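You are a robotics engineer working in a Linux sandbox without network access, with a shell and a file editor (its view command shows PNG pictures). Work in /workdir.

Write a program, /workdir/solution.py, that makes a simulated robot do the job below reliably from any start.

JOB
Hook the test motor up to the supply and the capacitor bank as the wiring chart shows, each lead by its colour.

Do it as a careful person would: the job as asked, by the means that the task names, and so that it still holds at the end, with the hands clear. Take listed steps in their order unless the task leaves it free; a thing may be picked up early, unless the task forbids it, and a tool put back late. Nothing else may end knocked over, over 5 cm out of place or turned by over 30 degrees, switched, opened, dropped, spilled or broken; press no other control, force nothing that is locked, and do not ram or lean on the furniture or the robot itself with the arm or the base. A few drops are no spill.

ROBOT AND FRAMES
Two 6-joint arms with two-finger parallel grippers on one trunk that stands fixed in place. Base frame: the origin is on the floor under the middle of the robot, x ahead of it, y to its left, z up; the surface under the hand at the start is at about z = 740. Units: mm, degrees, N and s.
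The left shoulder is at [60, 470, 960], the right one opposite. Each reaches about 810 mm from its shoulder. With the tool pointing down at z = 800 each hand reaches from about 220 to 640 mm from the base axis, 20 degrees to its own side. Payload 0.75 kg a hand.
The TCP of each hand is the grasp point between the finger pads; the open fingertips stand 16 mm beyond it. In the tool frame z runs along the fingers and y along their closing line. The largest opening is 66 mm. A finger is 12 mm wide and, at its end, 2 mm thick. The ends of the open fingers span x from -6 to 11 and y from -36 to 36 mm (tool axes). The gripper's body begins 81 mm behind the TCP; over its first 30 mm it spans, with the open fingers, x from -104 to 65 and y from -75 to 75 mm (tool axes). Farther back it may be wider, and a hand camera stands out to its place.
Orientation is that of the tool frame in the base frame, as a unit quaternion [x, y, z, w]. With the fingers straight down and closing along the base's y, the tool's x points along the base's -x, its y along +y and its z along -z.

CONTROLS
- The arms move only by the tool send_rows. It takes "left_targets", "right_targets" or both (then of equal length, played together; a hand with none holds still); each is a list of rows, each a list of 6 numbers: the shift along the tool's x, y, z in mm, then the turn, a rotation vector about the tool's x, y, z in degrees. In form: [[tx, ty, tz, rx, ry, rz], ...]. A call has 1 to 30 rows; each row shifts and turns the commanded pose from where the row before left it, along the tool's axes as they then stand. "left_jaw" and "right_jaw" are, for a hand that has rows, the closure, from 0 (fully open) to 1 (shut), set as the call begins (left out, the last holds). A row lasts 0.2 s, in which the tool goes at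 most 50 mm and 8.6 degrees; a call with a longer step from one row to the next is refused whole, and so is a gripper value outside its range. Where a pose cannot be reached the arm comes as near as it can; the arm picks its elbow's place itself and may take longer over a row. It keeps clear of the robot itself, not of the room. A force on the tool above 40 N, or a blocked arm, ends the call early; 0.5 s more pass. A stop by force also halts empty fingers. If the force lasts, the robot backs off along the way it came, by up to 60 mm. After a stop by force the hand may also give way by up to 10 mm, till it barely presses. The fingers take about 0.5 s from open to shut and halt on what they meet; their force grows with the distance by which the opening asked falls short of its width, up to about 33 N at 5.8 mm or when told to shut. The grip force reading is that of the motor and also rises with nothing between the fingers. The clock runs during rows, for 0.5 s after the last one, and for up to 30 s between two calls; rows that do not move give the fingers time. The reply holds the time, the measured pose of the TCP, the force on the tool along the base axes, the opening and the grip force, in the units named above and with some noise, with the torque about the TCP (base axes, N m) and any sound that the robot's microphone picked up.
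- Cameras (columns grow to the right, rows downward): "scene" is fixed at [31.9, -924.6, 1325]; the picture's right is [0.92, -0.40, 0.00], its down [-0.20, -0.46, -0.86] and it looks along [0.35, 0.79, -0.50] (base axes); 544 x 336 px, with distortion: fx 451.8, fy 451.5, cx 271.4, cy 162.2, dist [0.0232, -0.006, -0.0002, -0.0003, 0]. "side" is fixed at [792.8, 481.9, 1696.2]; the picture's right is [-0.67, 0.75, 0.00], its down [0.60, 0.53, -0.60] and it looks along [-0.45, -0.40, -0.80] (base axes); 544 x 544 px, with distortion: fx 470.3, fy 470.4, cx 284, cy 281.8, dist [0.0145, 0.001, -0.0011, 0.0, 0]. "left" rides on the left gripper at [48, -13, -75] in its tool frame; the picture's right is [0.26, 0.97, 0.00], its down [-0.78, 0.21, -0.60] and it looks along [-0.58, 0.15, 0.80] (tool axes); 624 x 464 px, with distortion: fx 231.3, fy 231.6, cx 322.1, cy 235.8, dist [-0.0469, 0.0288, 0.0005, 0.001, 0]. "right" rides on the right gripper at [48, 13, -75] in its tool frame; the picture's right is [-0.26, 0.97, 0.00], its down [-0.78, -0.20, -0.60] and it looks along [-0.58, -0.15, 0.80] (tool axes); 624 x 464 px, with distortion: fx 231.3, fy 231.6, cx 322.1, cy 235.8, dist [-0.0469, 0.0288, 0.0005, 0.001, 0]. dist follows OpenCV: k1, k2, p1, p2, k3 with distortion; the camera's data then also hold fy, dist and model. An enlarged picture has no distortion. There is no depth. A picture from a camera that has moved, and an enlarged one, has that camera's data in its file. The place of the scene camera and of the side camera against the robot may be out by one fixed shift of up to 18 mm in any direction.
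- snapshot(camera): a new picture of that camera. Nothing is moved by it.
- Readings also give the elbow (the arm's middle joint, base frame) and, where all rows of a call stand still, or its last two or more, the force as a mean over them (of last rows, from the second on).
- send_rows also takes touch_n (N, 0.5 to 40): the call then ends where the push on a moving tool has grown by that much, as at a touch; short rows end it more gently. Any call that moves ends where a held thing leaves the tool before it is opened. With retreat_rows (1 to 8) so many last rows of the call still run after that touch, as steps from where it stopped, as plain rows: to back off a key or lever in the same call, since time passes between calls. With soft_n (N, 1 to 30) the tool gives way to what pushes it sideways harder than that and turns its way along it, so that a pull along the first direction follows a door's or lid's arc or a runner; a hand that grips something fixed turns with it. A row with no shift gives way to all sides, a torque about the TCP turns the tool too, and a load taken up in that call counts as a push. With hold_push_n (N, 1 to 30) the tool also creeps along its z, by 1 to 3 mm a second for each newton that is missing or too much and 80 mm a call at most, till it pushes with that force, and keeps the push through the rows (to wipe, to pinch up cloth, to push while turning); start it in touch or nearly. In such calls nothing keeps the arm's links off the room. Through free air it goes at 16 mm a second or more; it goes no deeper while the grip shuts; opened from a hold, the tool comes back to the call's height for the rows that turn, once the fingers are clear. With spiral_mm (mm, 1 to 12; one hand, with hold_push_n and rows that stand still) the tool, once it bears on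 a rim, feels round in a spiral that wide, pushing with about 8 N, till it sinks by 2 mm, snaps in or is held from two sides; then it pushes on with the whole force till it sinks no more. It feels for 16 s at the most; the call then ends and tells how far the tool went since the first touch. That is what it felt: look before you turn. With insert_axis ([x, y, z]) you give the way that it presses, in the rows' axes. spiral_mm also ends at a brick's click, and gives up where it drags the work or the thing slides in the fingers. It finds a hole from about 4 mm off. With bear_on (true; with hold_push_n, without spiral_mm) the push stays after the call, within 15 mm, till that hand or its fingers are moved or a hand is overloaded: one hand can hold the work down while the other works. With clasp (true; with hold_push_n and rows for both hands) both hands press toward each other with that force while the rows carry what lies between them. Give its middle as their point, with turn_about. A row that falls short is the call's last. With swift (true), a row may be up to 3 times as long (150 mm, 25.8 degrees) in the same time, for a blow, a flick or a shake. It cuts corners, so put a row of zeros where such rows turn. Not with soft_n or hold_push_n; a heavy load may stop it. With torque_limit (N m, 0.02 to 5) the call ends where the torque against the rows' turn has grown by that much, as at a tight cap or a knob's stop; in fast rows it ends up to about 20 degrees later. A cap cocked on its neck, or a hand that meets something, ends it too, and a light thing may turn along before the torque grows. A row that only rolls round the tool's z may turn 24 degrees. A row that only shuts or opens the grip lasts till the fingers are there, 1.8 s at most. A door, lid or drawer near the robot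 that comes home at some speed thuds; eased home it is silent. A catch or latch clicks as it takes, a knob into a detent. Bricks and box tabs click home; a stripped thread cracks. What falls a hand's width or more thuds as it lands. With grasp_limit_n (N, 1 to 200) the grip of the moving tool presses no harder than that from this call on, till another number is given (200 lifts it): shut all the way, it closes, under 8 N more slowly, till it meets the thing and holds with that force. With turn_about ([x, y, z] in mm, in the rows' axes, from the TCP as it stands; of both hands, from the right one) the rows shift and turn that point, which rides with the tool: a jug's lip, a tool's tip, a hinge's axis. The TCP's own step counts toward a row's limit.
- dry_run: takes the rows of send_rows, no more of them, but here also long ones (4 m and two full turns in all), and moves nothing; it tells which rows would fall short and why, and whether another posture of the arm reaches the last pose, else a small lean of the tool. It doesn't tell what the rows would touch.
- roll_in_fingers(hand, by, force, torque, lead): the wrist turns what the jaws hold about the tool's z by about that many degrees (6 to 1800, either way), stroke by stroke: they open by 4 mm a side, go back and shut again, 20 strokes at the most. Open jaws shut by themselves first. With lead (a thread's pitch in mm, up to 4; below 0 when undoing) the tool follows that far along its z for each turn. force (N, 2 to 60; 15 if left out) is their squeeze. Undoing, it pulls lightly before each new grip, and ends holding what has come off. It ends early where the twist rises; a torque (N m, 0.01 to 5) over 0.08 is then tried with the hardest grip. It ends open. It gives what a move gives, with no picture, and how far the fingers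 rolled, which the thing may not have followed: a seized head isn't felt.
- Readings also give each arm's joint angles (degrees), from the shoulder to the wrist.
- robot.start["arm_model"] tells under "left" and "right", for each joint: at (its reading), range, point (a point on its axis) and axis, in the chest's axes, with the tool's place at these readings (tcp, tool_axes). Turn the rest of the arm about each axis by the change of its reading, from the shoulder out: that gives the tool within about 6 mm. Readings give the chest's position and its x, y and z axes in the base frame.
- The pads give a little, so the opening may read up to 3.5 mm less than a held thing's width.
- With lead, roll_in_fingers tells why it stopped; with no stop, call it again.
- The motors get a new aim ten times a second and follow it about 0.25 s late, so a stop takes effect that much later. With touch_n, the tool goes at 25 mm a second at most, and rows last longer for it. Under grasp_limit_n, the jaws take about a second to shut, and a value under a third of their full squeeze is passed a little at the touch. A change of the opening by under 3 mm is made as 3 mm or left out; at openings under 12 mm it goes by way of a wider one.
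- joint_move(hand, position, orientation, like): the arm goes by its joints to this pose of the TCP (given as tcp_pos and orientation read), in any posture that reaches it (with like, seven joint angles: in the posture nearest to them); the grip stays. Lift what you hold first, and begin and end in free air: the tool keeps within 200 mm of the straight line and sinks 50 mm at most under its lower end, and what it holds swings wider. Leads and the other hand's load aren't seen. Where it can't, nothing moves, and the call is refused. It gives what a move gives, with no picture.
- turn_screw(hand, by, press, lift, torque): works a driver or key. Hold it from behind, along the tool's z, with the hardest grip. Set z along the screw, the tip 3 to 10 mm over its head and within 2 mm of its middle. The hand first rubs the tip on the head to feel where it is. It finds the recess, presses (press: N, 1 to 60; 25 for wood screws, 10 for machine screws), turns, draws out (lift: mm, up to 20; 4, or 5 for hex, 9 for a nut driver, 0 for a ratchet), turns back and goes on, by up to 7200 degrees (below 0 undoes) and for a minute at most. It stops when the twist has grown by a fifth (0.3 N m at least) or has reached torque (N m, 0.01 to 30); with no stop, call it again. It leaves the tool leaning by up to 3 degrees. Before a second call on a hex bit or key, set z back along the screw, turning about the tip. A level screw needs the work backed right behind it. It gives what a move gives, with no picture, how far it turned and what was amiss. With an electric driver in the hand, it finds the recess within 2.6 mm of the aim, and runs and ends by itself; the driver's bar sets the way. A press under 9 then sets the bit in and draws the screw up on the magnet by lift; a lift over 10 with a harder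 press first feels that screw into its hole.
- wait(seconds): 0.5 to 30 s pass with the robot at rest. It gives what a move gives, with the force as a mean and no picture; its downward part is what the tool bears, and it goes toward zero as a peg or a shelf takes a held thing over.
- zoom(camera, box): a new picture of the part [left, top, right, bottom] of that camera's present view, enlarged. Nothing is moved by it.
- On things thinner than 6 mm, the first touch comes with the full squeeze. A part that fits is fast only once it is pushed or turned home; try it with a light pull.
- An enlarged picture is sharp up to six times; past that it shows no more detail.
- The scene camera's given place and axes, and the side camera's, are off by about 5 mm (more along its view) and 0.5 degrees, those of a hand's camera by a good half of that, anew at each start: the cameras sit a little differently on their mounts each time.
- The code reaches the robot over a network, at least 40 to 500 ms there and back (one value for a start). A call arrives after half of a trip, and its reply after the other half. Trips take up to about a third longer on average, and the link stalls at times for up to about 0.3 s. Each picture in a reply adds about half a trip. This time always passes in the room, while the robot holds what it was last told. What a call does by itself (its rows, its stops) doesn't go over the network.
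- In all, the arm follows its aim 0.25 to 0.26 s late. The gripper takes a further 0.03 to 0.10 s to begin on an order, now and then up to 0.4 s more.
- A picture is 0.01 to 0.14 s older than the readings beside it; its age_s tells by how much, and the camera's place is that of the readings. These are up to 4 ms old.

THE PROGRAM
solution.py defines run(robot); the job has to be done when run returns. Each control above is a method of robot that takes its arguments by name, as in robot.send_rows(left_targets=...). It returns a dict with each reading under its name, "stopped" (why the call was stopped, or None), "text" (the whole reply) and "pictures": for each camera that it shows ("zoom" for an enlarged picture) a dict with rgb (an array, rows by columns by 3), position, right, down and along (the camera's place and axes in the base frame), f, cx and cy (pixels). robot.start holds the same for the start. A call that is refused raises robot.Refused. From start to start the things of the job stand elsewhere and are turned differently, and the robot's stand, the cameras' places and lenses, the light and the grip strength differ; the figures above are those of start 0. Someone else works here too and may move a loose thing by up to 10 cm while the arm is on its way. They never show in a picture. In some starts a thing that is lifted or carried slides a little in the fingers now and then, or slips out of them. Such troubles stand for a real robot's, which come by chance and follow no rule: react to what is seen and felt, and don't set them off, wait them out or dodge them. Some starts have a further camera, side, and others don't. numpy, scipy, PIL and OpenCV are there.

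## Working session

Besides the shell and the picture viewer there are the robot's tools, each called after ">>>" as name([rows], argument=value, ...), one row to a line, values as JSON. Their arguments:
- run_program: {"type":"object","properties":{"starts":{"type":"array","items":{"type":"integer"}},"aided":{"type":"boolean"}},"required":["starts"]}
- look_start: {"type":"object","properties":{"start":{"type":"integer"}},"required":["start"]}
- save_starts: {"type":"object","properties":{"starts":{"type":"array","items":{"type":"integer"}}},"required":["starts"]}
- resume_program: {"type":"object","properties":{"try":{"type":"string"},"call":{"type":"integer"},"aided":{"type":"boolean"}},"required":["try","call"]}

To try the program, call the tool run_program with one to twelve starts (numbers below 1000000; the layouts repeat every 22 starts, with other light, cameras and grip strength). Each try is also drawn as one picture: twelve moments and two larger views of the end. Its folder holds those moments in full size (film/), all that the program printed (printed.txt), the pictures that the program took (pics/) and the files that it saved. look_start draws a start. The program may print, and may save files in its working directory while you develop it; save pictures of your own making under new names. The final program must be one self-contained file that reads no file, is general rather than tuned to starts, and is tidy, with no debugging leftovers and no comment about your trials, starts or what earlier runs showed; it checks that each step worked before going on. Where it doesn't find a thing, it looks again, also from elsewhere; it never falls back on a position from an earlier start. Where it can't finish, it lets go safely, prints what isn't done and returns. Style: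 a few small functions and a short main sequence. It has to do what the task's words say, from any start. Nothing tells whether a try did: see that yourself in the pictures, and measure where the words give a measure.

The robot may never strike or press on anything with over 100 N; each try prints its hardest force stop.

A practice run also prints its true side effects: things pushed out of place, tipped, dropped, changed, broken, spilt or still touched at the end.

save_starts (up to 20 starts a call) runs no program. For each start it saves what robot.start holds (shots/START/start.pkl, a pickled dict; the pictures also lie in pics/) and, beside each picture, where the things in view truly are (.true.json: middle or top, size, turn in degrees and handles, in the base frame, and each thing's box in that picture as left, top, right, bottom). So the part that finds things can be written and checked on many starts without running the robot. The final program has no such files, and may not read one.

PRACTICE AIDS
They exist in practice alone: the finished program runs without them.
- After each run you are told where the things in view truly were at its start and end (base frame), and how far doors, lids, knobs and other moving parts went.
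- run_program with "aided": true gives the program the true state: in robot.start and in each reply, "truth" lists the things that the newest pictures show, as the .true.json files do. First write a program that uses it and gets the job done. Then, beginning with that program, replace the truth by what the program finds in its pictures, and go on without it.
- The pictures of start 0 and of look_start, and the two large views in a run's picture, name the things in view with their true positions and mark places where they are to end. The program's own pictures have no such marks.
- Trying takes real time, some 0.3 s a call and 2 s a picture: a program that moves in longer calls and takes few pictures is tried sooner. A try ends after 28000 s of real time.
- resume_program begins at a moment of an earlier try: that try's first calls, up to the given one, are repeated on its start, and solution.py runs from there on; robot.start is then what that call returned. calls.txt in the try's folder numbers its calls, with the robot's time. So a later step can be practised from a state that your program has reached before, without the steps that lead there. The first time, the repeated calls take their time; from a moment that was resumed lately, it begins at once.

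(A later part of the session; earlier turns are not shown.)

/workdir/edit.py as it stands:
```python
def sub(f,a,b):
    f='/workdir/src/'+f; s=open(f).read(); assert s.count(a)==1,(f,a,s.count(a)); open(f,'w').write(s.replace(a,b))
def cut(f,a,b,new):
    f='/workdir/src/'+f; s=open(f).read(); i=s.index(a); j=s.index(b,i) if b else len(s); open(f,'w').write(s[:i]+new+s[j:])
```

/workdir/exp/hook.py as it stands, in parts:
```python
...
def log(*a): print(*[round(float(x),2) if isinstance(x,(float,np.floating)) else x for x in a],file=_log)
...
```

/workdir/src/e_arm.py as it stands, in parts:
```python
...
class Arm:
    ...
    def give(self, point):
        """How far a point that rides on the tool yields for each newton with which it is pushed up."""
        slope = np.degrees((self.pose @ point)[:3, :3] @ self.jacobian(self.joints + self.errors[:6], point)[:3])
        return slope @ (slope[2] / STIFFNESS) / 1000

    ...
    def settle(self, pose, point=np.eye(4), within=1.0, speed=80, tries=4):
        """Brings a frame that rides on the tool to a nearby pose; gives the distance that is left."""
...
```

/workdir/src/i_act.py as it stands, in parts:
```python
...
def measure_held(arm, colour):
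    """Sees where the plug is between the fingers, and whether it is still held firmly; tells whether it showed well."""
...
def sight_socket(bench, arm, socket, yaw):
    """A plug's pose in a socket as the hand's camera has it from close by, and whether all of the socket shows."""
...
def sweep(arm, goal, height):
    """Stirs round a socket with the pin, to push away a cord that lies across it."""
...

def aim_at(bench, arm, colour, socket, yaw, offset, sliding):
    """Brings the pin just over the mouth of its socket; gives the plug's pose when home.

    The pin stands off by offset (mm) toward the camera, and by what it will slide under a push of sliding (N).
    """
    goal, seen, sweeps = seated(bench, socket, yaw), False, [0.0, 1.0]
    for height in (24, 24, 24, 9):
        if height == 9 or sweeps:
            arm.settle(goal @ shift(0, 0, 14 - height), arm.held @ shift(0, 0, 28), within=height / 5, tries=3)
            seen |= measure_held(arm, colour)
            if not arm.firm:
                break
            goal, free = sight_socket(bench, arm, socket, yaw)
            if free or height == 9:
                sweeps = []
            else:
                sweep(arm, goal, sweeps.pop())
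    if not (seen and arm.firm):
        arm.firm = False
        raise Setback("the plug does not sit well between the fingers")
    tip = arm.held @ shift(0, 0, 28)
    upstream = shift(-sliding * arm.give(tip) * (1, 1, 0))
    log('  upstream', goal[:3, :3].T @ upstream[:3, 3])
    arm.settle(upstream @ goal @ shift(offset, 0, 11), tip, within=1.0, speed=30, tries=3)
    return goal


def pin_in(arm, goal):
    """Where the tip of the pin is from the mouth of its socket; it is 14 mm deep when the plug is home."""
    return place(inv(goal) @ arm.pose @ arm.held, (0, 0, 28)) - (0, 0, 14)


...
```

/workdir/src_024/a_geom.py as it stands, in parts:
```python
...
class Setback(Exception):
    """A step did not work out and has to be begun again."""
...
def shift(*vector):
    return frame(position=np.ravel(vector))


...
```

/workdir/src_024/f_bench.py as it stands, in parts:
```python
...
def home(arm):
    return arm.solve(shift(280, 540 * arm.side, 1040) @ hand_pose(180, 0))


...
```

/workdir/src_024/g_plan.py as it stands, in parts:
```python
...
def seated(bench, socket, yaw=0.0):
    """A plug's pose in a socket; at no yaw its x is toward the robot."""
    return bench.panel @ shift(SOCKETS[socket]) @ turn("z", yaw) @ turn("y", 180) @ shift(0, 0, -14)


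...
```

View /workdir/v/a.png

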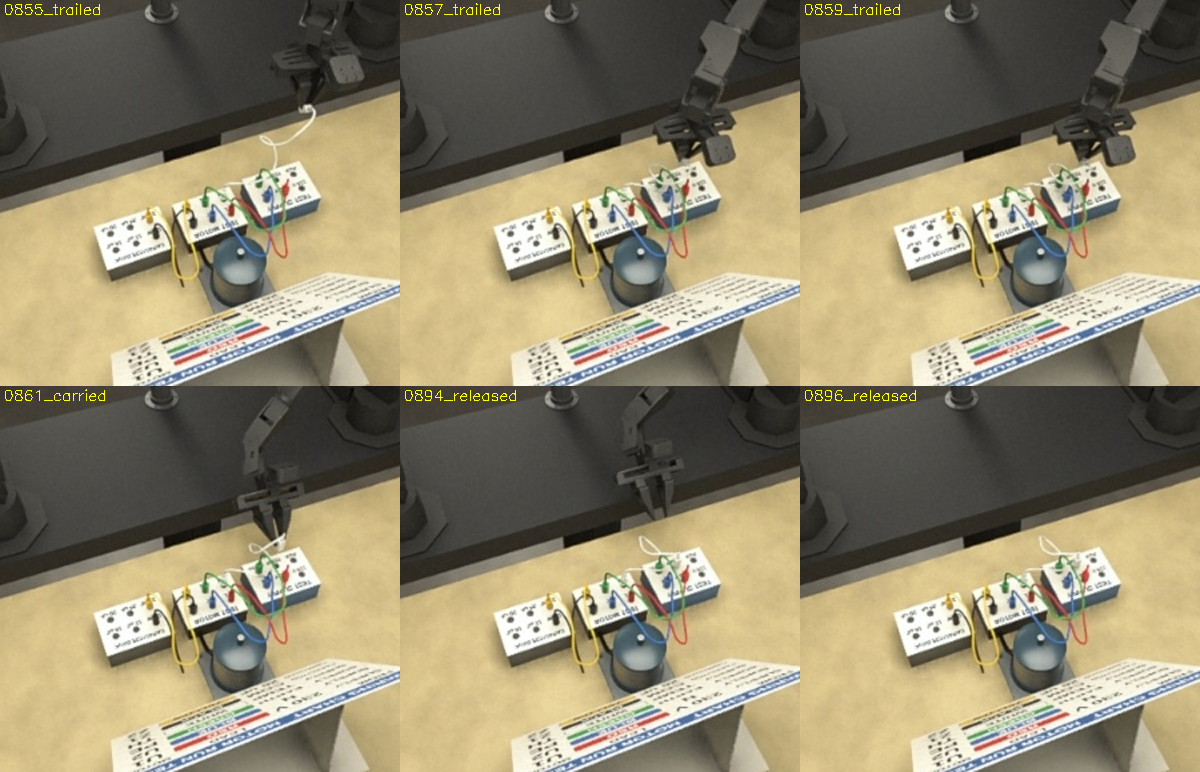

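```bash
cd /workdir && for f in runs/02[0-4]_*/log.txt; do awk -v f=$f '/^CHECKPOINT/{c=$2} /  hang/{printf "%s:%d ", c, $2} END{print f}' $f; done; cat mock.py | head -120
```

```text
red:0 red:0 red:0 red:0 red:0 red:0 red:0 red:0 red:0 red:0 red:0 red:0 black:0 black:0 black:0 black:0 black:0 black:0 black:0 black:0 black:0 black:0 black:0 black:0 blue:0 blue:0 blue:0 blue:0 blue:0 blue:0 blue:0 blue:0 blue:0 white:0 white:0 white:0 yellow:0 yellow:0 yellow:0 runs/020_start44/log.txt
red:0 red:0 red:0 runs/020_start47/log.txt
red:0 red:0 red:0 red:0 red:0 red:0 red:0 red:0 red:0 red:0 red:0 red:0 blue:0 blue:0 blue:0 blue:0 blue:0 blue:0 blue:0 blue:0 blue:0 blue:0 blue:0 blue:0 black:0 black:0 black:0 white:0 white:0 white:0 white:0 white:0 white:0 white:0 white:0 white:0 white:0 white:0 white:0 green:0 green:0 green:0 green:0 green:0 green:0 green:0 green:0 green:0 green:0 green:0 green:0 green:0 green:0 green:0 runs/020_start50/log.txt
red:0 red:0 red:0 red:0 red:0 red:0 red:0 red:0 red:0 red:0 red:0 red:0 blue:0 blue:0 blue:0 blue:0 blue:0 blue:0 blue:0 blue:0 blue:0 blue:0 blue:0 blue:0 green:0 green:0 green:0 green:0 green:0 green:0 green:0 green:0 green:0 yellow:0 yellow:0 yellow:0 runs/020_start55/log.txt
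red:0 red:0 red:0 black:0 black:0 black:0 black:0 black:0 black:0 blue:0 blue:0 blue:0 white:0 white:0 white:0 white:0 white:0 white:0 yellow:0 yellow:0 yellow:0 yellow:0 yellow:0 yellow:0 yellow:0 yellow:0 yellow:0 yellow:0 yellow:0 yellow:0 green:0 green:0 green:0 green:0 green:0 green:0 green:0 green:0 green:0 green:0 green:0 green:0 green:0 runs/021_start26/log.txt
red:0 red:0 red:0 blue:0 blue:0 blue:0 black:0 black:0 black:0 black:0 black:0 white:0 white:0 white:0 green:0 green:0 green:0 green:0 green:0 green:0 green:0 green:0 yellow:0 yellow:0 yellow:0 runs/021_start28/log.txt
red:0 red:0 red:0 blue:0 blue:0 blue:0 black:0 black:0 black:0 white:0 white:0 white:0 green:0 green:0 green:0 green:0 green:0 green:0 green:0 green:0 green:0 yellow:0 yellow:0 yellow:0 runs/021_start33/log.txt
red:0 red:0 red:0 black:0 black:0 black:0 black:0 black:0 black:0 blue:0 blue:0 blue:0 white:0 white:0 white:0 white:0 white:0 white:0 white:0 white:0 white:0 white:0 white:0 white:0 green:0 green:0 green:0 yellow:0 yellow:0 yellow:0 runs/021_start66/log.txt
black:0 black:0 black:0 black:446 black:0 black:0 black:0 black:0 black:0 black:0 black:0 black:0 black:0 black:0 black:0 black:0 black:452 blue:0 blue:0 blue:0 blue:451 red:0 red:0 red:0 red:452 yellow:0 yellow:0 yellow:0 yellow:455 green:0 green:0 green:0 green:451 green:0 green:0 green:0 green:453 white:0 white:0 white:0 white:439 white:0 white:0 white:0 white:0 white:0 white:0 white:437 white:0 white:0 white:0 white:447 white:0 white:0 white:0 white:451 green:0 green:0 green:0 green:451 green:0 green:0 green:0 green:463 green:0 green:0 green:0 green:464 runs/022_start25/log.txt
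red:0 red:0 red:0 red:457 blue:0 blue:0 blue:0 blue:455 black:0 black:0 black:0 black:459 white:0 white:0 white:0 white:0 white:0 white:0 white:449 white:0 white:0 white:0 white:448 white:0 white:0 white:0 white:450 white:0 white:0 white:0 white:452 green:0 green:0 green:0 green:456 green:0 green:0 green:0 green:451 green:0 green:0 green:0 green:450 yellow:0 yellow:0 yellow:0 yellow:453 yellow:0 yellow:0 yellow:0 yellow:0 yellow:0 yellow:446 yellow:0 yellow:0 yellow:0 yellow:453 runs/022_start31/log.txt
red:0 red:0 red:0 red:454 black:0 black:0 black:0 black:460 blue:0 blue:0 blue:0 blue:455 white:0 white:0 white:0 white:440 white:0 white:0 white:0 white:447 white:0 white:0 white:0 white:449 yellow:0 yellow:0 yellow:0 yellow:444 yellow:0 yellow:0 yellow:0 yellow:446 green:0 green:0 green:0 green:0 green:0 green:0 green:413 green:0 green:0 green:0 green:432 green:0 green:0 green:0 green:0 green:0 green:0 green:411 green:0 green:0 green:0 green:411 green:0 green:0 green:0 green:0 green:0 green:0 green:416 green:0 green:0 green:0 green:416 green:0 green:0 green:0 green:0 green:0 green:0 green:425 green:0 green:0 green:0 green:426 green:0 green:0 green:0 green:422 green:0 green:0 green:0 green:425 green:0 green:0 green:0 green:425 runs/022_start37/log.txt
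red:0 red:0 red:0 red:455 black:0 black:0 black:0 black:0 black:0 black:0 black:0 black:0 blue:0 blue:0 blue:0 blue:453 yellow:0 yellow:0 yellow:0 yellow:454 yellow:0 yellow:0 yellow:0 yellow:0 yellow:0 yellow:0 yellow:0 yellow:0 yellow:0 yellow:454 green:0 green:0 green:0 green:442 green:0 green:0 green:0 green:436 green:0 green:0 green:0 green:440 green:0 green:0 green:0 green:440 green:0 green:0 green:0 green:437 white:0 white:0 white:0 white:456 black:0 black:0 black:0 black:0 black:0 black:0 black:0 black:0 black:0 black:0 black:0 black:0 black:0 black:0 black:0 black:0 runs/022_start48/log.txt
runs/023_start25/log.txt
red:0 red:0 red:0 red:453 black:0 black:0 black:0 black:457 blue:0 blue:0 blue:0 blue:456 white:0 white:0 white:0 white:0 white:449 white:0 white:0 white:0 white:0 white:449 yellow:0 yellow:0 yellow:0 yellow:0 yellow:447 green:0 green:0 green:0 green:0 green:421 green:0 green:0 green:0 green:0 green:419 runs/024_start59/log.txt
black:0 black:0 black:0 black:0 black:446 blue:0 blue:0 blue:0 blue:454 red:0 red:0 red:0 red:451 yellow:0 yellow:0 yellow:0 yellow:455 green:0 green:0 green:0 green:452 green:0 green:0 green:0 green:454 white:0 white:0 white:0 white:0 white:447 white:0 white:0 white:0 white:0 white:0 white:0 white:0 white:0 white:0 white:0 white:0 white:0 white:0 white:0 white:0 white:438 runs/024_start69/log.txt
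red:0 red:0 red:0 red:453 black:0 black:0 black:0 black:457 blue:0 blue:0 blue:0 blue:452 yellow:0 yellow:0 yellow:0 yellow:459 yellow:0 yellow:0 yellow:0 yellow:451 green:0 green:0 green:0 green:0 green:438 green:0 green:0 green:0 green:0 green:0 green:0 green:438 green:0 green:0 green:0 green:435 white:0 white:0 white:0 white:460 runs/024_start70/log.txt
black:0 black:0 black:0 black:456 blue:0 blue:0 blue:0 blue:453 red:0 red:0 red:0 red:455 white:0 white:0 white:0 white:457 yellow:0 yellow:0 yellow:0 yellow:455 green:0 green:0 green:0 green:459 runs/024_start88/log.txt
"""kinematic stand-in: python3 mock.py [start]; runs solution.py in /tmp/mock"""
import pickle,runpy,os,sys,numpy as np
from scipy.spatial.transform import Rotation
st=sys.argv[1] if len(sys.argv)>1 else '0'
os.makedirs('/tmp/mock'+st,exist_ok=True); os.chdir('/tmp/mock'+st)
S=runpy.run_path('/workdir/solution.py')
class Rb:
    class Refused(Exception): pass
    def __init__(s):
        s.start=pickle.load(open(f'/workdir/shots/{st}/start.pkl','rb')); s.arms={n:S['Arm'].__new__(S['Arm']) for n in('left','right')}; [S['_ainit'](a,s,n) for n,a in s.arms.items()]; s.r={k:v for k,v in s.start.items() if k!='pictures'}; s.n=0
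    def rep(s):
        s.n+=1
        for n,a in s.arms.items():
            q=a.command+S['SAG']; T=a.chain(q); a.joints=q
            s.r.update({n+'_tcp_pos':T[:3,3].tolist(),n+'_orientation':Rotation.from_matrix(T[:3,:3]).as_quat().tolist(),n+'_joint angles':np.insert(q,2,0).tolist(),n+'_finger_gap':a.gap,n+'_mean force':[0,0,0]})
        return dict(s.r,stopped=None,text="")
    def send_rows(s,**k):
        for n,a in s.arms.items():
            if n+'_jaw' in k: a.gap=max(66*(1-k[n+'_jaw']),11.9)
            R=k.get(n+'_targets',[]); assert len(R)<=30
            for r in R:
                assert np.linalg.norm(r[:3])<=50 and np.linalg.norm(r[3:])<=8.6,r
                a.command=a.toward(a.chain(a.command)@S['twist'](r),a.command)
        return s.rep()
    def wait(s,seconds): return s.rep()
    def joint_move(s,hand,position,orientation,like):
        s.arms[hand].command=np.delete(like,2); return s.rep()
    def snapshot(s,camera):
        p=dict(s.start['pictures'][camera])
        if camera in s.arms:
            c=s.arms[camera].pose@s.arms[camera].mount; p.update(position=c[:3,3],right=c[:3,0],down=c[:3,1],along=c[:3,2])
        return dict(pictures={camera:p})
    def zoom(s,camera,box): return dict(pictures={'zoom':s.snapshot(camera)['pictures'][camera]})
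    def wait(s,seconds): return s.rep()
G=S['run'].__globals__; U2=pickle.load(open('/workdir/U2.pkl','rb')); PL=pickle.load(open('/workdir/plugs.pkl','rb'))[int(st)%22]
def gb(b):
    b.panel=G['shift'](*U2[int(st)%22][:2],788)
    for a in b.arms.values(): a.tint=np.zeros(3); a.swing(G['home'](a))
G['get_bearings']=gb
G['spot_lying']=lambda v,c,m,r,f:[(1.4,p) for k,p in PL if k==c and np.abs(p[:2,3]-m[:2]).max()<r]
G['measure_lying']=lambda v,c,s,g,*a:g
G['overview']=G['side_view']=lambda t='':None
G['fit_shape']=lambda v,parts,g,*a,**k:(g,np.ones(len(parts)))
HANG=float(sys.argv[2]) if len(sys.argv)>2 else 459
FAIL=float(sys.argv[3]) if len(sys.argv)>3 else 0
KINK=float(sys.argv[4]) if len(sys.argv)>4 else 0; TW={}
rng=np.random.default_rng(int(st)); shift,place,inv,norm=G['shift'],G['place'],G['inv'],G['norm']
def mh(v,c,g,d):
    b=G['_state']['bench']; top=max((a for a in b.arms.values() if a.held is not None),key=lambda a:a.pose[2,3]); p=G['hanging'](b.other(top),place(top.pose@top.held,(-18,0,0))-(0,0,HANG))@G['twist']((0,0,0,*(rng.normal(size=3)*(KINK,KINK/4,KINK/3)))) if d[0]>10 else g; TW.clear(); TW['on']=1; return p,2.0
G['measure_hanging']=mh
G['fit_held']=lambda v,m:(m,2.0)
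_b=G['Arm'].bear
def bear(s,f,*a): r=_b(s,f*0.02,*a); s.heard='snap'*int(rng.random()>FAIL) if s.heard=='' and f[2]<-10 else s.heard; s.heard+=' '; return r
G['Arm'].bear=bear
G['feel_in']=lambda a,g:True
def draw_out(a,g): a.move(a.displaced(a.joints,28*G['UP'])); return True
G['draw_out']=draw_out
G['fit_panel']=lambda v,p:(p,np.zeros(18))
worst={}
def note(k,v):
    f=sys._getframe(); names=[]
    while f: names.append(f.f_code.co_name); f=f.f_back
    who=[n for n in names if n in('roll_over','change_places','carry_over','hand_over','catch','unplug','plug_in','lift_clear','pick','advance','put_down','lay','inspect','survey','find_lead')]
    key=(k,'/'.join(who[:2])); worst[key]=min(worst.get(key,1e9),v)
def watch(rb):
    b=G['_state']['bench']
    if b is None or b.panel is None or not hasattr(b,'leads'): return
    f=sys._getframe(); lead=None
    while f and lead is None: lead=f.f_locals.get('lead'); f=f.f_back
    P={n:a.chain(a.command+S['SAG']) for n,a in rb.arms.items()}
    H=[place(P[n],G['hand_points'](a.gap)) for n,a in rb.arms.items()]
    note('hands',norm(H[0][:,None]-H[1][None],axis=2).min())
    for n,a in rb.arms.items(): note('room',b.room(P[n],a.gap)); note('elbow',161-(a.command+S['SAG'])[2])
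    if lead is None: return
    ends=[P[n]@a.held for n,a in b.arms.items() if a.held is not None]+[G['seated'](b,s) for s in G['CHART'][lead.colour] if s in b.filled]
    if len(ends)==2:
        e=[place(p,(0,0,-24)) for p in ends]; d=e[1]-e[0]; L=norm(d)
        bend=sum(8*(t-np.sin(t)) for t in (np.arccos(np.clip(-ends[0][:3,2]@d/L,-1,1)),np.arccos(np.clip(ends[1][:3,2]@d/L,-1,1))))
        note('slack',HANG-48-L-bend)
        if 'on' in TW:
            E=sorted([(n,P[n]@a.held) for n,a in b.arms.items() if a.held is not None]+[(a.name,G['seated'](b,s,b.filled[s])) for a,s in G['share_out'](b,G['CHART'][lead.colour]).items() if s in b.filled],key=lambda e:e[0]); A,B=E[0][1],E[1][1]
            t=np.linspace(0,1,60)[:,None]; h=max(HANG-48-L,0)*0.8+20; a0,b0=e if False else (place(A,(0,0,-24)),place(B,(0,0,-24)))
            c=(1-t)**3*a0+3*t*(1-t)**2*(a0-A[:3,2]*h+(10,0,0))+3*t*t*(1-t)*(b0-B[:3,2]*h+(10,0,0))+t**3*b0
            T=G['unit'](np.vstack([-A[:3,2],np.diff(c,axis=0),B[:3,2]])); x=A[:3,0]
            for u,w in zip(T,T[1:]): x=x-(x@w)/(1+u@w+1e-9)*(u+w)
            ang=np.degrees(np.arctan2(x@B[:3,1],x@B[:3,0]))
            if 'a' not in TW: TW['0']=TW['a']=ang
            TW['a']+=G['wrap'](ang-TW['a']); TW['last']=round(TW['a']-TW['0'])
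            if b.filled.keys()>=set(G['CHART'][lead.colour]) and 'said' not in TW: TW['said']=1; print(lead.colour,'twist',TW['last'],end='; ')
_sr=Rb.send_rows
def sr(s,**k):
    n=max(len(k.get(h+'_targets',[])) for h in s.arms)
    for i in range(0,n,2):
        r=_sr(s,**{a:(v[i:i+2] if a.endswith('targets') else v) for a,v in k.items()}); s.n-=1; watch(s)
    s.n+=1; return r
Rb.send_rows=sr
r=Rb(); S['run'](r); print('mock done',st,r.n,'; '.join(f'{k[0]} {k[1]} {v:.0f}' for k,v in sorted(worst.items()) if v<{'hands':50,'room':0,'slack':30,'elbow':2}[k[0]]))
```

```bash
cd /workdir && python3 - <<'E'
from edit import *
cut('src/i_act.py','def aim_at(','def pin_in(','''def look_over(bench, arm, colour, socket, yaw, goal, height):
    """Has the pin at a height over its socket and looks at both; tells if the plug showed, and all that sight_socket does."""
    arm.settle(goal @ shift(0, 0, 14 - height), arm.held @ shift(0, 0, 28), within=height / 5, tries=3)
    seen = measure_held(arm, colour)
    if not arm.firm:
        raise Setback("the plug does not sit well between the fingers")
    return seen, *sight_socket(bench, arm, socket, yaw)


def aim_at(bench, arm, colour, socket, yaw, offset, sliding):
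    """Brings the pin just over the mouth of its socket; gives the plug's pose when home.

    The pin stands off by offset (mm) toward the camera, and by what it will slide under a push of sliding (N).
    """
    look = partial(look_over, bench, arm, colour, socket, yaw)
    seen, goal, free = look(seated(bench, socket, yaw), 24)
    for height in (1, 0):
        if not free:
            sweep(arm, goal, height)
            seen, goal, free = look(goal, 24)
    seen_close, goal, _ = look(goal, 9)
    if not (seen or seen_close):
        arm.firm = False
        raise Setback("the plug does not show between the fingers")
    tip = arm.held @ shift(0, 0, 28)
    upstream = shift(-sliding * arm.give(tip) * (1, 1, 0))
    log('  upstream', goal[:3, :3].T @ upstream[:3, 3])
    arm.settle(upstream @ goal @ shift(offset, 0, 11), tip, within=1.0, speed=30, tries=3)
    return goal


''')
E
head -30 src/a_geom.py; grep -n -A62 "CHECKPOINT white call 569" runs/024_start69/log.txt | cut -c1-220; cat src/c_find.py
```

```text
from contextlib import suppress
from itertools import permutations, product
from types import SimpleNamespace

import cv2
import numpy as np
from scipy import ndimage
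from scipy.optimize import least_squares
from scipy.spatial.transform import Rotation

UP = np.array([0.0, 0.0, 1.0])
TABLE_Z = 740.0
RANDOM = np.random.default_rng(0)


class Setback(Exception):
    """A step did not work out and has to be begun again."""


class Stop(Setback):
    """The robot has ended a move early."""


def frame(rotation=np.eye(3), position=(0, 0, 0)):
    pose = np.eye(4)
    pose[:3, :3], pose[:3, 3] = rotation, position
    return pose


def shift(*vector):
296:CHECKPOINT white call 569 clock 1114.6 view 141
297-    lying white [142, 145] [351.8 -75.6 779.7] -178.67 tilt 0.22 score 1.11 [0.3 0.1 0. ] 0.88 0.02
298-    lying white [142, 145] [408.5 -45.4 743.8] -5.99 tilt -6.35 score 1.06 [0.2 0.1 0.2] 0.98 0.0
299-    lying white [142, 145] [393.7 -35.7 816.4] -4.32 tilt 2.72 score 1.06 [0.1 0.1 0.3] 0.85 0.06
300-    lying white [142, 145] [350.2 -47.2 777.6] 177.15 tilt 3.11 score 1.05 [0.1 0.1 0.2] 0.81 0.08
301-    lying white [142, 145] [339.  -75.4 752.7] 177.98 tilt -1.38 score 1.03 [0.1 0.3 0.2] 0.69 0.0
302-    lying white [142, 145] [415.2 -48.1 792.9] 105.69 tilt -1.46 score 1.0 [0.2 0.1 0.4] 0.85 0.0
303-    lying white [143, 146] [423.6   1.5 788.6] 13.21 tilt -6.88 score 1.14 [0.2 0.3 0.3] 0.99 0.0
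304-    lying white [143, 146] [425.5   2.  791.6] -0.24 tilt -0.39 score 1.14 [0.5 0.  0. ] 1.0 0.0
305-    lying white [143, 146] [423.7   0.1 774.7] 18.17 tilt 0.1 score 1.04 [0.1 0.4 0.1] 0.95 0.0
306-    lying white [143, 146] [420.1  -3.2 753.2] -11.94 tilt 7.34 score 1.03 [0.1 0.  0. ] 0.9 0.0
307-    lying white [143, 146] [423.4  -2.1 761.3] -17.9 tilt 3.53 score 1.02 [0.1 0.2 0.1] 0.93 0.0
308-    lying white [143, 146] [424.2  -1.9 766.2] 15.81 tilt -4.06 score 1.02 [0.1 0.3 0.2] 0.94 0.0
309-    lying white [144, 147] [393.7 -40.7 784.6] -0.19 tilt -3.17 score 1.13 [0.1 0.4 0.1] 0.72 0.0
310-    lying white [144, 147] [369.  -36.8 787.2] 176.46 tilt 3.77 score 1.11 [0.1 0.9 0.2] 0.58 0.06
311-    lying white [144, 147] [411.7   4.7 786.8] -92.41 tilt -2.01 score 1.0 [0.2 0.1 0. ] 0.96 0.0
312-    lying white [144, 147] [369.6  -0.5 785. ] -141.97 tilt -3.32 score 0.98 [0.1 0.  0.2] 0.81 0.13
313-    lying white [144, 147] [413.    8.3 790.2] -88.3 tilt 0.17 score 0.96 [0.2 0.1 0. ] 0.95 0.0
314-    lying white [144, 147] [382.6  57.2 802.5] 91.72 tilt 3.94 score 0.95 [0.1 0.  0.1] 0.96 0.0
315- plugs []
316-    lying white [149, 155] [ 621.6 -353.3  745.7] -84.36 tilt 8.28 score 1.13 [0.1 0.  0.4] 0.97 0.0
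317-    lying white [149, 155] [ 618.5 -350.4  756.9] -79.06 tilt -23.21 score 1.1 [0.2 0.  0.2] 0.94 0.0
318-    lying white [149, 155] [ 616.6 -351.6  762.4] -85.51 tilt -9.46 score 1.07 [0.3 0.  0.1] 0.9 0.0
319-    lying white [149, 155] [ 621.8 -321.3  744.4] 83.54 tilt 3.87 score 0.98 [0.1 0.  0.4] 0.82 0.0
320-    lying white [149, 155] [ 615.7 -350.9  765.1] -86.07 tilt -8.26 score 0.97 [0.2 0.  0.1] 0.87 0.0
321-    lying white [149, 155] [ 618.6 -318.2  755.3] 84.62 tilt -5.24 score 0.93 [0.1 0.1 0.2] 0.73 0.0
322-    lying white [151, 156] [ 622.3 -319.5  744.9] -83.83 tilt 9.89 score 1.28 [0.1 0.  0.4] 0.96 0.0
323-    lying white [151, 156] [ 619.3 -320.5  752.7] -83.96 tilt -0.09 score 1.2 [0.2 0.  0.3] 0.95 0.01
324-    lying white [151, 156] [ 617.8 -211.2  760.8] 82.03 tilt 2.76 score 1.16 [0.1 0.  0.2] 0.85 0.0
325-    lying white [151, 156] [ 619.4 -209.9  753.8] 81.92 tilt 0.08 score 1.15 [0.1 0.  0.2] 0.87 0.0
326-    lying white [151, 156] [ 620.7 -215.2  745. ] 88.31 tilt 13.16 score 1.15 [0.  0.  0.4] 0.87 0.0
327-    lying white [151, 156] [ 616.2 -216.4  766.6] 83.05 tilt 5.65 score 1.15 [0.1 0.  0.2] 0.84 0.0
328-    lying white [152, 157] [ 403.2 -322.5  773.8] 172.97 tilt 6.55 score 1.06 [0.1 0.4 0.4] 0.96 0.0
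329-    lying white [152, 157] [ 427.5 -326.4  792.4] 18.25 tilt -2.63 score 1.05 [0.1 0.  0.3] 0.99 0.0
330-    lying white [152, 157] [ 403.  -324.5  776. ] 178.76 tilt 12.53 score 1.04 [0.1 0.1 0.3] 0.94 0.0
331-    lying white [152, 157] [ 431.3 -327.9  790.7] 9.18 tilt 3.58 score 1.02 [0.2 0.  0.2] 0.95 0.0
332-    lying white [152, 157] [ 405.2 -326.7  786.5] -162.28 tilt 15.95 score 1.0 [0.1 0.1 0. ] 0.98 0.06
333-    lying white [152, 157] [ 432.8 -325.7  801.4] 2.41 tilt 7.34 score 0.97 [0.2 0.  0. ] 0.94 0.0
334- plugs []
335- plugs []
336- plugs []
337- plugs []
338-    lying white [164, 170] [424.4 -50.5 784.7] 44.47 tilt 7.73 score 1.17 [0.2 0.  0.1] 0.95 0.0
339-    lying white [164, 170] [387.  -84.5 745. ] -152.3 tilt 2.28 score 1.13 [0.3 0.  0.4] 0.96 0.02
340-    lying white [164, 170] [431.5 -45.  771.5] 44.23 tilt -1.06 score 1.11 [0.2 0.  0.1] 0.83 0.0
341-    lying white [164, 170] [387.6 -86.4 756.7] -151.69 tilt -4.97 score 1.1 [0.3 0.  0.3] 0.97 0.14
342-    lying white [164, 170] [422.9 -51.  791.7] 48.1 tilt 2.23 score 1.1 [0.2 0.  0.1] 0.93 0.0
343-    lying white [164, 170] [387.2 -86.4 752.6] -149.27 tilt 3.96 score 1.09 [0.3 0.  0.3] 0.97 0.07
344-    lying white [165, 171] [ 372.9 -321.3  805.6] 166.78 tilt -4.83 score 1.27 [0.3 0.1 0. ] 1.0 0.0
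345-    lying white [165, 171] [ 378.1 -323.1  806.2] 173.16 tilt 19.51 score 1.22 [0.3 0.  0. ] 1.0 0.0
346-    lying white [165, 171] [ 371.6 -324.9  793.7] 163.36 tilt -6.86 score 1.22 [0.1 0.3 0.1] 1.0 0.0
347-    lying white [165, 171] [ 371.7 -326.8  785.1] 162.03 tilt 12.37 score 1.16 [0.1 0.1 0.1] 1.0 0.0
348-    lying white [165, 171] [ 376.  -319.8  814.9] 169.27 tilt -16.04 score 1.14 [0.1 0.1 0.3] 0.93 0.0
349-    lying white [165, 171] [ 372.  -327.   774.8] 159.5 tilt 0.79 score 1.07 [0.1 0.1 0.1] 0.99 0.0
350-    lying white [166, 172] [ 393.8 -326.2  797. ] 177.95 tilt 5.73 score 1.23 [0.4 0.  0.1] 0.99 0.0
351-    lying white [166, 172] [ 393.5 -327.1  793.3] -179.25 tilt -12.27 score 1.23 [0.3 0.  0.2] 0.99 0.0
352-    lying white [166, 172] [ 392.1 -325.9  797.7] 178.23 tilt 5.59 score 1.22 [0.4 0.  0.1] 0.99 0.0
353-    lying white [166, 172] [ 400.3 -329.3  777.9] -178.58 tilt -6.61 score 1.16 [0.2 0.  0. ] 0.99 0.0
354-    lying white [166, 172] [ 390.8 -324.8  805.3] 174.86 tilt -12.86 score 1.15 [0.1 0.  0.4] 0.98 0.0
355-    lying white [166, 172] [ 398.3 -326.3  762.1] 177.55 tilt 1.85 score 1.07 [0.1 0.2 0.1] 0.94 0.0
356- plugs []
357- plugs []
358-    lying white [179, 185] [ 489.9 -256.3  743.4] -1.55 tilt -7.26 score 1.3 [0.8 0.1 0.5] 0.96 0.0


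def ramp(value, low, high):
    return np.clip((value - low) / (high - low), 0, 1)


def colour_map(view, colour, table):
    """How much each pixel looks like a lead of this colour, judged against the bench top's tint."""
    red, blue = view.tones[..., 0] - table[0], view.tones[..., 1] - table[1]
    bench = (np.abs(red) < 0.06) & (np.abs(blue) < 0.1)
    bright = view.tones[..., 2] - np.median(view.tones[..., 2][bench] if bench.mean() > 0.03 else view.tones[..., 2])
    grey = ramp(blue, 0.08, 0.2) * ramp(blue, 0.6, 0.45) * ramp(np.abs(red + 0.08), 0.25, 0.15)
    dim = ramp(blue, 0.02, 0.15) * ramp(blue, 0.6, 0.45) * ramp(np.abs(red), 0.35, 0.25)
    bluish = ramp(blue, 0.45, 0.65) * ramp(red, -0.12, -0.22)
    gloom = ramp(np.percentile(view.tones[::4, ::4, 2], 90) - view.tones[..., 2], 0.7, 1.1)
    sooty = gloom * ramp(blue, -0.15, -0.05) * ramp(blue, 0.6, 0.45) * ramp(np.abs(red), 0.35, 0.25)
    return np.float32({
        "red": ramp(red, 0.2, 0.4),
        "blue": bluish * ramp(bright, -1.1, -0.8),  # the supply's sides are a darker blue
        "green": ramp(red, -0.22, -0.4) * ramp(blue, 0.5, 0.35),
        "yellow": ramp(blue, -0.12, -0.3) * ramp(red, 0.35, 0.25),
        "white": grey * ramp(bright, -0.25, -0.05),
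        "black": np.maximum(dim * ramp(bright, -0.25, -0.45), grey * ramp(bright, 0.2, 0.05)),  # its faces shine
        "dark": dim * ramp(bright, -0.25, -0.45),
        "sooty": sooty,
        "colourless": dim,
        "bluish": bluish,
    }[colour]) * (1 - view.hidden)


def top_view(view, image, low, high, z, scale, outside=0):
    """The image as seen from straight above on the plane at z, and that plane's points."""
    x, y = np.meshgrid(np.arange(low[0], high[0], 1 / scale), np.arange(low[1], high[1], 1 / scale), indexing="ij")
    points = np.stack([x, y, np.full_like(x, z)], -1)
    return sample(image, view.project(points), outside), points


def lying(position, heading):
    """The pose of a plug that lies flat, its pin toward the heading and its x up."""
    return shift(position) @ turn("z", heading) @ turn("y", 90) @ turn("z", 180)


PLUG_SPOTS = [(block((-9, -4.5, 0, 4.5, 9), (-4, 0, 4), (0,)), 1.0), (block((-16, -19, -22), (0,), (0,)), 0.4),
              (block((-8, 0, 8), (-12, 12), (0,)), -0.5), (block((19, 23), (-5, 5), (0,)), -0.4),
              (block((-21,), (-8, 8), (0,)), -0.2), (block((20, 24, 34), (0,), (0,)), -0.3)]


def spot_plugs(flat, points):
    """Poses of plug-shaped patches in a view from above, with their scores."""
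    thick = cv2.blur(flat, (9, 9))
    labels, count = ndimage.label(thick > 0.62)
    flat, found = cv2.GaussianBlur(flat, (0, 0), 1), []
    headings = np.arange(0, 360, 6)
    turns = np.array([turn("z", heading)[:2, :2] for heading in headings])
    for k, box in enumerate(ndimage.find_objects(labels), 1):
        cells = np.argwhere(labels[box] == k) + (box[0].start, box[1].start)
        if not 12 < len(cells) < 2500:
            continue
        cells = cells[np.all(cells % 2 == 0, axis=1)]
        if not len(cells):
            continue
        score = 0
        for spots, weight in PLUG_SPOTS:
            at = cells[:, None, None] + spots[:, :2] @ turns.transpose(0, 2, 1)
            score = score + weight * ndimage.map_coordinates(flat, np.moveaxis(at, -1, 0), order=1).mean(-1)
        while score.max() > 0.6:
            i, j = np.unravel_index(score.argmax(), score.shape)
            found.append((score[i, j], lying(points[tuple(cells[i])], headings[j])))
            local = (cells - cells[i]) @ turns[j]
            score[(np.abs(local[:, 0]) < 26) & (np.abs(local[:, 1]) < 12)] = 0
    return found


def spot_lying(views, colour, middle, reach, floors):
    """Plugs of a colour that seem to lie on one of the floors near a point, as (score, pose), the best first."""
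    spots = []
    raised = 5.5 if colour == "white" else 0.0  # of a white plug only the upper face shows well
    for floor in floors:
        tops = [top_view(view, view.likeness(colour), middle[:2] - reach, middle[:2] + reach, floor + 6.5 + raised, 1)
                for view in views]
        spots += spot_plugs(np.mean([flat for flat, _ in tops], axis=0), tops[0][1])
    return sorted([(score, shift(-raised * UP) @ pose) for score, pose in spots if score > 0.8], key=lambda s: -s[0])


def filled_with(views, colour, pose, part=0.8 * BODY):
    """How much of a part of a plug at this pose has a colour."""
    masks = [view.cover([place(pose, part)]) * (1 - view.hidden) for view in views]
    return np.mean([(view.likeness(colour) * mask).sum() / (mask.sum() + 1) for view, mask in zip(views, masks)])


def measure_lying(views, colour, score, guess, spread=(4, 3, 3, 6, 12, 10)):
    """The pose of a plug that was spotted, if its outline and its colour bear that out."""
    pose, shares = fit_shape(views, PLUG, guess, spread, plug_edge(colour), (3, 1.8, 1, 0.6))
    own, dark = filled_with(views, colour, pose), filled_with(views, "dark", pose, BOOT * (0.7, 0.7, 1))
    log('    lying', colour, [v.n for v in views], pose[:3, 3], azimuth(pose[:, 2]), 'tilt', np.degrees(np.arcsin(pose[2, 2])), 'score', score, shares, own, dark)
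    if score + shares @ (0.6, 0.15, 0.25) > 1.55 and shares[0] > 0.45 and own > 0.2 and (dark > 0.5) == (colour == "black"):
        return pose


# Spots on and round a hanging plug (along its axis, on beyond that in the picture, across, up), and what its colour counts there.
HANGING_SPOTS = [(np.array(list(product(*ranges)), float), weight) for *ranges, weight in (
    ((-11, -5, 0, 5, 11), (0,), (-5, 0, 5), (0,), 1.0), ((-18, -22, -25), (0,), (0,), (0,), 0.25),
    ((-26,), (0,), (0,), (5, 10, 16), 0.25), ((-12, 0, 12), (0,), (-11.5, 11.5), (0,), -0.6),
    ((14,), (9, 13), (-5, 5), (0,), -0.3), ((-14,), (-9, -16), (-7, 7), (0,), -0.3))]


def spot_hanging(views, colour, guess, spread):
    """The pose near the guess at which a plug on its cord best covers the colour, and its score."""
    spots = np.vstack([points for points, _ in HANGING_SPOTS])
    weights = np.concatenate([np.full(len(points), weight / len(points)) for points, weight in HANGING_SPOTS])
    maps = [cv2.GaussianBlur(view.likeness(colour), (0, 0), view.pixels_per_mm(guess[:3, 3])) for view in views]

    def score(sixes, _):
        middles, ends = np.moveaxis(place(guess, moved(np.array([0 * UP, UP]), sixes)), 1, 0)
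        total = 0
        for view, likeness in zip(views, maps):
            rays = unit(middles - view.camera[:3, 3])
            across = unit(np.cross(ends - middles, rays))
            axes = np.stack([ends - middles, np.cross(rays, across), across, UP + 0 * rays], 1)
            total += sample(likeness, view.project(middles[:, None] + spots @ axes)) @ weights / len(views)
        return total

    change, best = evolve(score, (*spread, 0), 0.015, 3000)
    return guess @ change, best


def measure_hanging(views, colour, guess, doubt):
    """The pose of a plug that hangs within some doubt (mm) of a guess, however it is tipped, and how well it shows."""
    tone = {"black": "sooty", "white": "colourless", "blue": "bluish"}.get(colour, colour)
    edge, fits = plug_edge(colour if colour == "black" else tone), []
    for tipping in (8, 35):
        rough, score = spot_hanging(views, tone, guess, (*doubt, tipping, tipping))
        for yaw in (0, -30, 30):
            pose, shares = fit_shape(views, PLUG, rough @ turn("z", yaw), (3, 3, 3, 8, 8, 15), edge, (3, 1.8, 1, 0.5, 0.3))
            fits.append((pose, 0.5 * score + shares @ (1, 0.3, 0.3)))
    pose, quality = max(fits, key=lambda fit: fit[1])
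    log('    hanging', [v.n for v in views], pose[:3, 3], untwist(inv(guess) @ pose), 'quality', quality)
    return pose, quality


# The edges of a plug as they show from its x side: those that run along it, and those that run across.
LONG_EDGES = np.vstack([np.linspace(a, b, count) * (1, side, 1) for side in (1, -1) for a, b, count in (
    ((6.5, 5.05, -11), (6.5, 5.05, 11), 10), ((5.05, 6.5, -11), (5.05, 6.5, 11), 10),
    ((0, 1.8, 18), (0, 1.8, 25), 6), ((0, 4, -16.5), (0, 2.9, -23), 5))])
SHORT_EDGES = np.vstack([block((6.5,), np.linspace(-4, 4, 6), (-12.55, 12.55)), block((5.05,), np.linspace(-4, 4, 6), (-14, 14)),
                         block((0,), np.linspace(-0.4, 0.4, 6), (28,)), block((2.6,), (-1, 0, 1), (-24,))])


def edge_maps(flat, axis):
    """The edges that cross one axis of a picture, blurred less and less."""
    slope = norm(ndimage.gaussian_filter(flat, (2.5, 0.7, 0) if axis else (0.7, 2, 0), order=(1 - axis, axis, 0)), axis=2)
    ridges = np.float32((slope >= ndimage.maximum_filter1d(slope, 3, axis=axis)) * slope / (slope + 0.02))
    return [cv2.GaussianBlur(ridges, (0, 0), blur) * blur * 2.5 for blur in np.maximum(2.5 * 0.8 ** np.arange(8), 1.2)]


def fit_held(view, meant):
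    """The pose of a plug that may have slid or tipped between the fingers, and how well it shows."""
    z, y = np.meshgrid(np.arange(-36, 42, 1 / 6), np.arange(-16, 16, 1 / 6), indexing="ij")
    flat = sample(view.tones, view.project(place(meant, np.stack([0 * y + 5, y, z], -1))))
    eye, maps = place(inv(meant), view.camera[:3, 3]), (edge_maps(flat, 1), edge_maps(flat, 0))

    def fit(tilt):
        guess = shift(-3 * UP) @ turn("y", tilt) @ shift(3 * UP)

        def score(sixes, stage):
            rays = [place(guess, moved(points, sixes)) - eye for points in (LONG_EDGES, SHORT_EDGES)]
            hits = [sample(edges[stage], (eye + ray * (5 - eye[0]) / ray[..., :1] + (0, 16, 36))[..., 1:] * 6)
                    for edges, ray in zip(maps, rays)]
            return np.hstack(hits).mean(1) - 0.0006 * abs(tilt)

        change, best = evolve(score, (3, 1, 3.5, 1, 6, 1), 0.004, 900)
        return meant @ guess @ change, best

    return max((fit(tilt) for tilt in (0, -12, 12, 28, -30, 48)), key=lambda item: item[1])Traceback (most recent call last):
  File "<stdin>", line 2, in <module>
  File "/workdir/edit.py", line 4, in cut
    f='/workdir/src/'+f; s=open(f).read(); i=s.index(a); j=s.index(b,i) if b else len(s); open(f,'w').write(s[:i]+new+s[j:])
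                           ~~~~^^^
FileNotFoundError: [Errno 2] No such file or directory: '/workdir/src/src/i_act.py'
```

```bash
cd /workdir && python3 - <<'E'
from edit import *
cut('i_act.py','def aim_at(','def pin_in(','''def look_over(bench, arm, colour, socket, yaw, goal, height):
    """Has the pin at a height over its socket and looks at both; tells if the plug showed, and all that sight_socket does."""
    arm.settle(goal @ shift(0, 0, 14 - height), arm.held @ shift(0, 0, 28), within=height / 5, tries=3)
    seen = measure_held(arm, colour)
    if not arm.firm:
        raise Setback("the plug does not sit well between the fingers")
    return seen, *sight_socket(bench, arm, socket, yaw)


def aim_at(bench, arm, colour, socket, yaw, offset, sliding):
    """Brings the pin just over the mouth of its socket; gives the plug's pose when home.

    The pin stands off by offset (mm) toward the camera, and by what it will slide under a push of sliding (N).
    """
    look = partial(look_over, bench, arm, colour, socket, yaw)
    seen, goal, free = look(seated(bench, socket, yaw), 24)
    for height in (1, 0):
        if not free:
            sweep(arm, goal, height)
            seen, goal, free = look(goal, 24)
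    seen_close, goal, _ = look(goal, 9)
    if not (seen or seen_close):
        arm.firm = False
        raise Setback("the plug does not show between the fingers")
    tip = arm.held @ shift(0, 0, 28)
    upstream = shift(-sliding * arm.give(tip) * (1, 1, 0))
    log('  upstream', goal[:3, :3].T @ upstream[:3, 3])
    arm.settle(upstream @ goal @ shift(offset, 0, 11), tip, within=1.0, speed=30, tries=3)
    return goal


''')
sub('a_geom.py','from itertools import','from functools import partial\nfrom itertools import')
E
cat show.py | head -30; cat dev.py | head -40; sed -n '358,434p' runs/024_start69/log.txt | cut -c1-170 | grep -v "^    lying"
```

```text
"""show.py run n n n ... : montage of saved views with the model drawn where known"""
from dev import *
def show(items,w=312,cols=5,like=False):
    ims=[]
    for r,n in items:
        v=loadv(r,n); im=v.picture['rgb'][...,::-1].copy(); L=v.d.get('loc',{}); c=L.get('colour')
        if np.mean(im)<70: im=np.uint8((im/255.)**.6*255)
        if v.d['caller']=='measure_held':
            P,sh=fit_shape([v],PLUG,v.hand@L['held'],(1.5,1.5,4,1.5,6,1.5),plug_edge(c),(4,2,1,.5)); draw(v,PLUG,P,im)
        if v.d['caller']=='aim_at': draw(v,SOCKET_RINGS,v.d['panel'],im)
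        if v.d['caller']=='pick': draw(v,PLUG[:1],L['plug'],im)
        h=int(w*464/624); im=cv2.resize(im,(w,h),interpolation=cv2.INTER_AREA); cv2.putText(im,'%s:%d'%(r.split('start')[1],n),(3,14),0,.5,(0,255,255),1); ims.append(im)
        if like and c: ims.append(cv2.resize(np.uint8(v.likeness(c)*255),(w,h)))
    cv2.imwrite('v/a.png',mont(ims,cols))
if __name__=='__main__':
    items=[]; o={}
    for a in sys.argv[1:]:
        if '=' in a: k,x=a.split('='); o[k]=int(x)
        elif '_' in a: r=a.replace('_','_start')
        else: items+=[(r,n) for n in (range(int(a.split('-')[0]),int(a.split('-')[-1])+1))]
    show(items,**o)
import glob,pickle,json,time,sys
exec(''.join(open(f).read() for f in sorted(glob.glob('/workdir/src/[a-y]_*.py'))))
from mont import mont
log=print
np.set_printoptions(precision=2,suppress=True,linewidth=200)
def draw(view,parts,pose,im=None,col=(255,0,255)):
    im=view.picture['rgb'][...,::-1].copy() if im is None else im
    for part in parts:
        h=cv2.convexHull((view.project(place(pose,part))*16).clip(-1e6,1e6).astype(np.int32)); cv2.polylines(im,[h],True,col,1,cv2.LINE_AA,4)
    return im
def crop(view,im,point,mm=40,out=260):
    u=view.project(np.array(point)); s=out/(2*mm*view.pixels_per_mm(np.array(point)))
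    return cv2.warpAffine(im,np.array([[s,0,out/2-s*u[0]],[0,s,out/2-s*u[1]]]),(out,out))
def loadv(run,n):
    d=pickle.load(open(f'/workdir/runs/{run}/views/{n:03d}.pkl','rb')); d['pic']['rgb']=d['pic']['rgb'] if d['pic']['rgb'].ndim==3 else cv2.imdecode(d['pic']['rgb'],1); v=View(d['pic'],d['camera'],d['hand'],d['gap'],d['tint']); v.d=d; v.n=n; return v
def rpics(run,pat='*'): return [cv2.imread(f) for f in sorted(glob.glob(f'/workdir/runs/{run}/pics/{pat}.png')) if '/000_' not in f]
 plugs [(array([  85., -156.,  -41.]), -2, -7, np.float32(0.01)), (array([  84., -201.,  -41.]), -2, -5, np.float32(0.0))]
 plan -19.88 right (0, 0, 0) [  22.5   38.9   92.8   -2.    49.4 -158. ]
  hover 187 [-0.2 -0.2  0.4  0.5 -0.3 -0.9]
  hover 188 [-0.6 -0.1  0.3  0.6  0.1 -0.7]
  down [ 1.3 -1.1 -1.2  0.2  0.4 -0.2] 1.19 [0.9 1.  2.5]
  gap 12.0
CHECKPOINT white call 655 clock 1239.8 view 189
    hanging [189, 190] [267.7 -58.4 933.6] [ -8.4 -16.7  -0.5   5.   42.9 -19.6] quality 1.91
  awkward 0 38.06 6.69 [  91.4   21.1   37.1  -92.1   91.7 -123.6]
    hanging [191, 192] [287.2 -56.  932.7] [ -6.    2.9   0.5   9.1 -42.9  51.2] quality 1.6
  awkward 90 6.55 6.61 [  41.4   -8.4   76.3 -109.8  -51.7  -64.8]
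    hanging [191, 192, 193] [287.8 -56.3 932.9] [ 0.1  0.5 -0.3  7.5  1.4  2.2] quality 1.55
    hanging [192, 193, 194] [288.6 -58.4 931.6] [ 0.5  2.1  1.5 12.2 -2.5  3.3] quality 1.67
  catch [ 37.1  -2.5 -17.6] [-0.2 -7.4 86.3] [ 0.3  0.6  0.1 -0.   0.4  0. ] [ 54.3  26.8  92.9  69.2  41.4 -50.7]
  gap 12.0
  hang 447.59 [ 4.9 -8.5 12.7]
  flipped [ 54.8 -26.4 110.8  18.2   0.8 -13.3] [ 38.8   2.1  73.6   0.  104.5  23.2]
  held 195 [ 2.3 -0.2 -0.1 -0.2 -2.7 -0.1] 0.69 12.0
CHECKPOINT white call 690 clock 1311.8 view 196
    hanging [196, 197] [296.2  56.5 925.4] [ -6.5 -11.8   7.8  -4.6  34.  -22.3] quality 2.15
  awkward 0 31.66 3.0 [  82.3   13.    80.5 -135.5   87.7  -81.9]
    hanging [198, 199] [290.1  51.7 931.7] [ -1.7  -5.8   1.5 -31.8  22.4  60.7] quality 2.19
  awkward 90 3.01 6.42 [  50.    -5.   102.   -32.3  -60.2 -136.9]
    hanging [198, 199, 200] [290.3  54.2 929.7] [-2.3  1.7  1.4  1.2  1.   3.1] quality 1.72
    hanging [199, 200, 201] [290.2  52.6 930.9] [ 1.4 -1.3 -0.8  2.5  3.8 -5.9] quality 1.02
 setback the hanging plug is not in sight
CHECKPOINT white call 719 clock 1374.4 view 202
    hanging [202, 203] [292.  32. 944.] [-12.   -7.6   9.2  -4.5  33.8 -20. ] quality 2.17
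  awkward 0 31.49 3.0 [  82.6   19.3   67.5 -134.    82.9  -87.2]
    hanging [204, 205] [292.   37.6 943.2] [-17.6  -7.6  10.  -34.8  11.7 -24.7] quality 2.23
  awkward 90 16.21 6.56 [ 64.4 -10.2  87.5 -91.9   1.  -98. ]
    hanging [204, 205, 206] [292.   36.4 944.2] [  1.2   1.   -0.5  -1.4   1.1 -20.1] quality 1.81
    hanging [205, 206, 207] [292.   36.6 944.2] [-0.2 -0.1 -0.   0.3 -0.4  1.7] quality 1.24
 setback the hanging plug is not in sight
CHECKPOINT white call 741 clock 1413.9 view 208
    hanging [208, 209] [291.1  92.1 914.9] [-12.1  -6.8  13.3  21.4  28.1  65.8] quality 2.2
  awkward 0 30.95 3.0 [  81.6    7.3   89.9 -134.7   89.1  -79.2]
  flipped [ 61.7 -21.1 100.9 -92.4   2.  -94.7] [  45.8   -7.1  106.5  -34.5  -65.8 -131.5]
 setback it found no way there; nothing moved
CHECKPOINT white call 755 clock 1435.2 view 210
 plugs [(array([-100.,  393.,  -41.]), -117, -2, np.float32(0.0)), (array([ 10., 407., -41.]), -72, -9, np.float32(0.0))]
 plan -3.5 left (28, 0, 0) [ 12.2  27.4 125.   62.9  28.   61. ]
  hover 215 [ 2.3  0.7  0.5 -0.1 -7.6 -0.7]
  hover 216 [ 2.7  0.2  0.4 -0.1 -9.   0.4]
  down [ 2.  -1.9 -0.3  0.6  0.5  0.3] 1.18 [-1.8  0.7  2.4]
  gap 12.0
  held 217 [-0.5 -0.2 -1.5  1.1 -8.1 -0.1] 0.67 12.0
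CHECKPOINT white call 784 clock 1493.2 view 218
    hanging [218, 219] [287.3 -21.3 924.2] [ 21.3  -3.    9.  -30.7  24.8  58.9] quality 1.97
  awkward 0 4.28 6.49 [  85.8   23.3   61.6 -126.9   83.8  -93. ]
    hanging [218, 219, 220] [287.3 -21.2 924.2] [-0.1  0.1 -0.   3.9  5.5 -1.9] quality 1.47
    hanging [219, 220, 221] [287.3 -21.1 924.2] [-0.   0.1 -0.1 -0.   0.7  1.3] quality 0.92
 setback the hanging plug is not in sight
CHECKPOINT white call 807 clock 1542.0 view 222
    hanging [222, 223] [283.9  39.3 961.2] [ 20.7   0.4   7.  -38.4   1.7 -13.5] quality 2.09
  awkward 0 4.89 6.48 [  85.7    9.9   74.1 -126.8   83.2  -93.2]
    hanging [222, 223, 224] [284.   39.3 961.3] [ 0.   0.1 -0.2 -0.5  0.2 -1.5] quality 1.6
    hanging [223, 224, 225] [283.7  38.3 962.1] [ 0.8  0.9 -0.3  1.6 -0.6 -8.4] quality 1.29
  catch [-34.   -3.7 -19. ] [-3.9  1.8 -3.2] [-0.6  0.2 -0.7 -0.1 -0.2 -0.3] [ 47.4  36.3  75.5  66.5  76.8 -73.5]
  gap 12.0
  hang 438.71 [ -0.2 -22.1   9.3]
  held 226 [-0.2 -0.   0.5  0.3  1.8  1.4] 0.69 12.0
  held 227 [-1.5 -0.2 -3.4 -0.2 -7.6  0.2] 0.69 12.0
```

```bash
cd /workdir && python3 show.py 024_69 141 148 158 159 160 161 162 173 174 199 200 201 205 206 207 219 220 221 224 225 cols=5 w=280
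```

```text
(no output)
```

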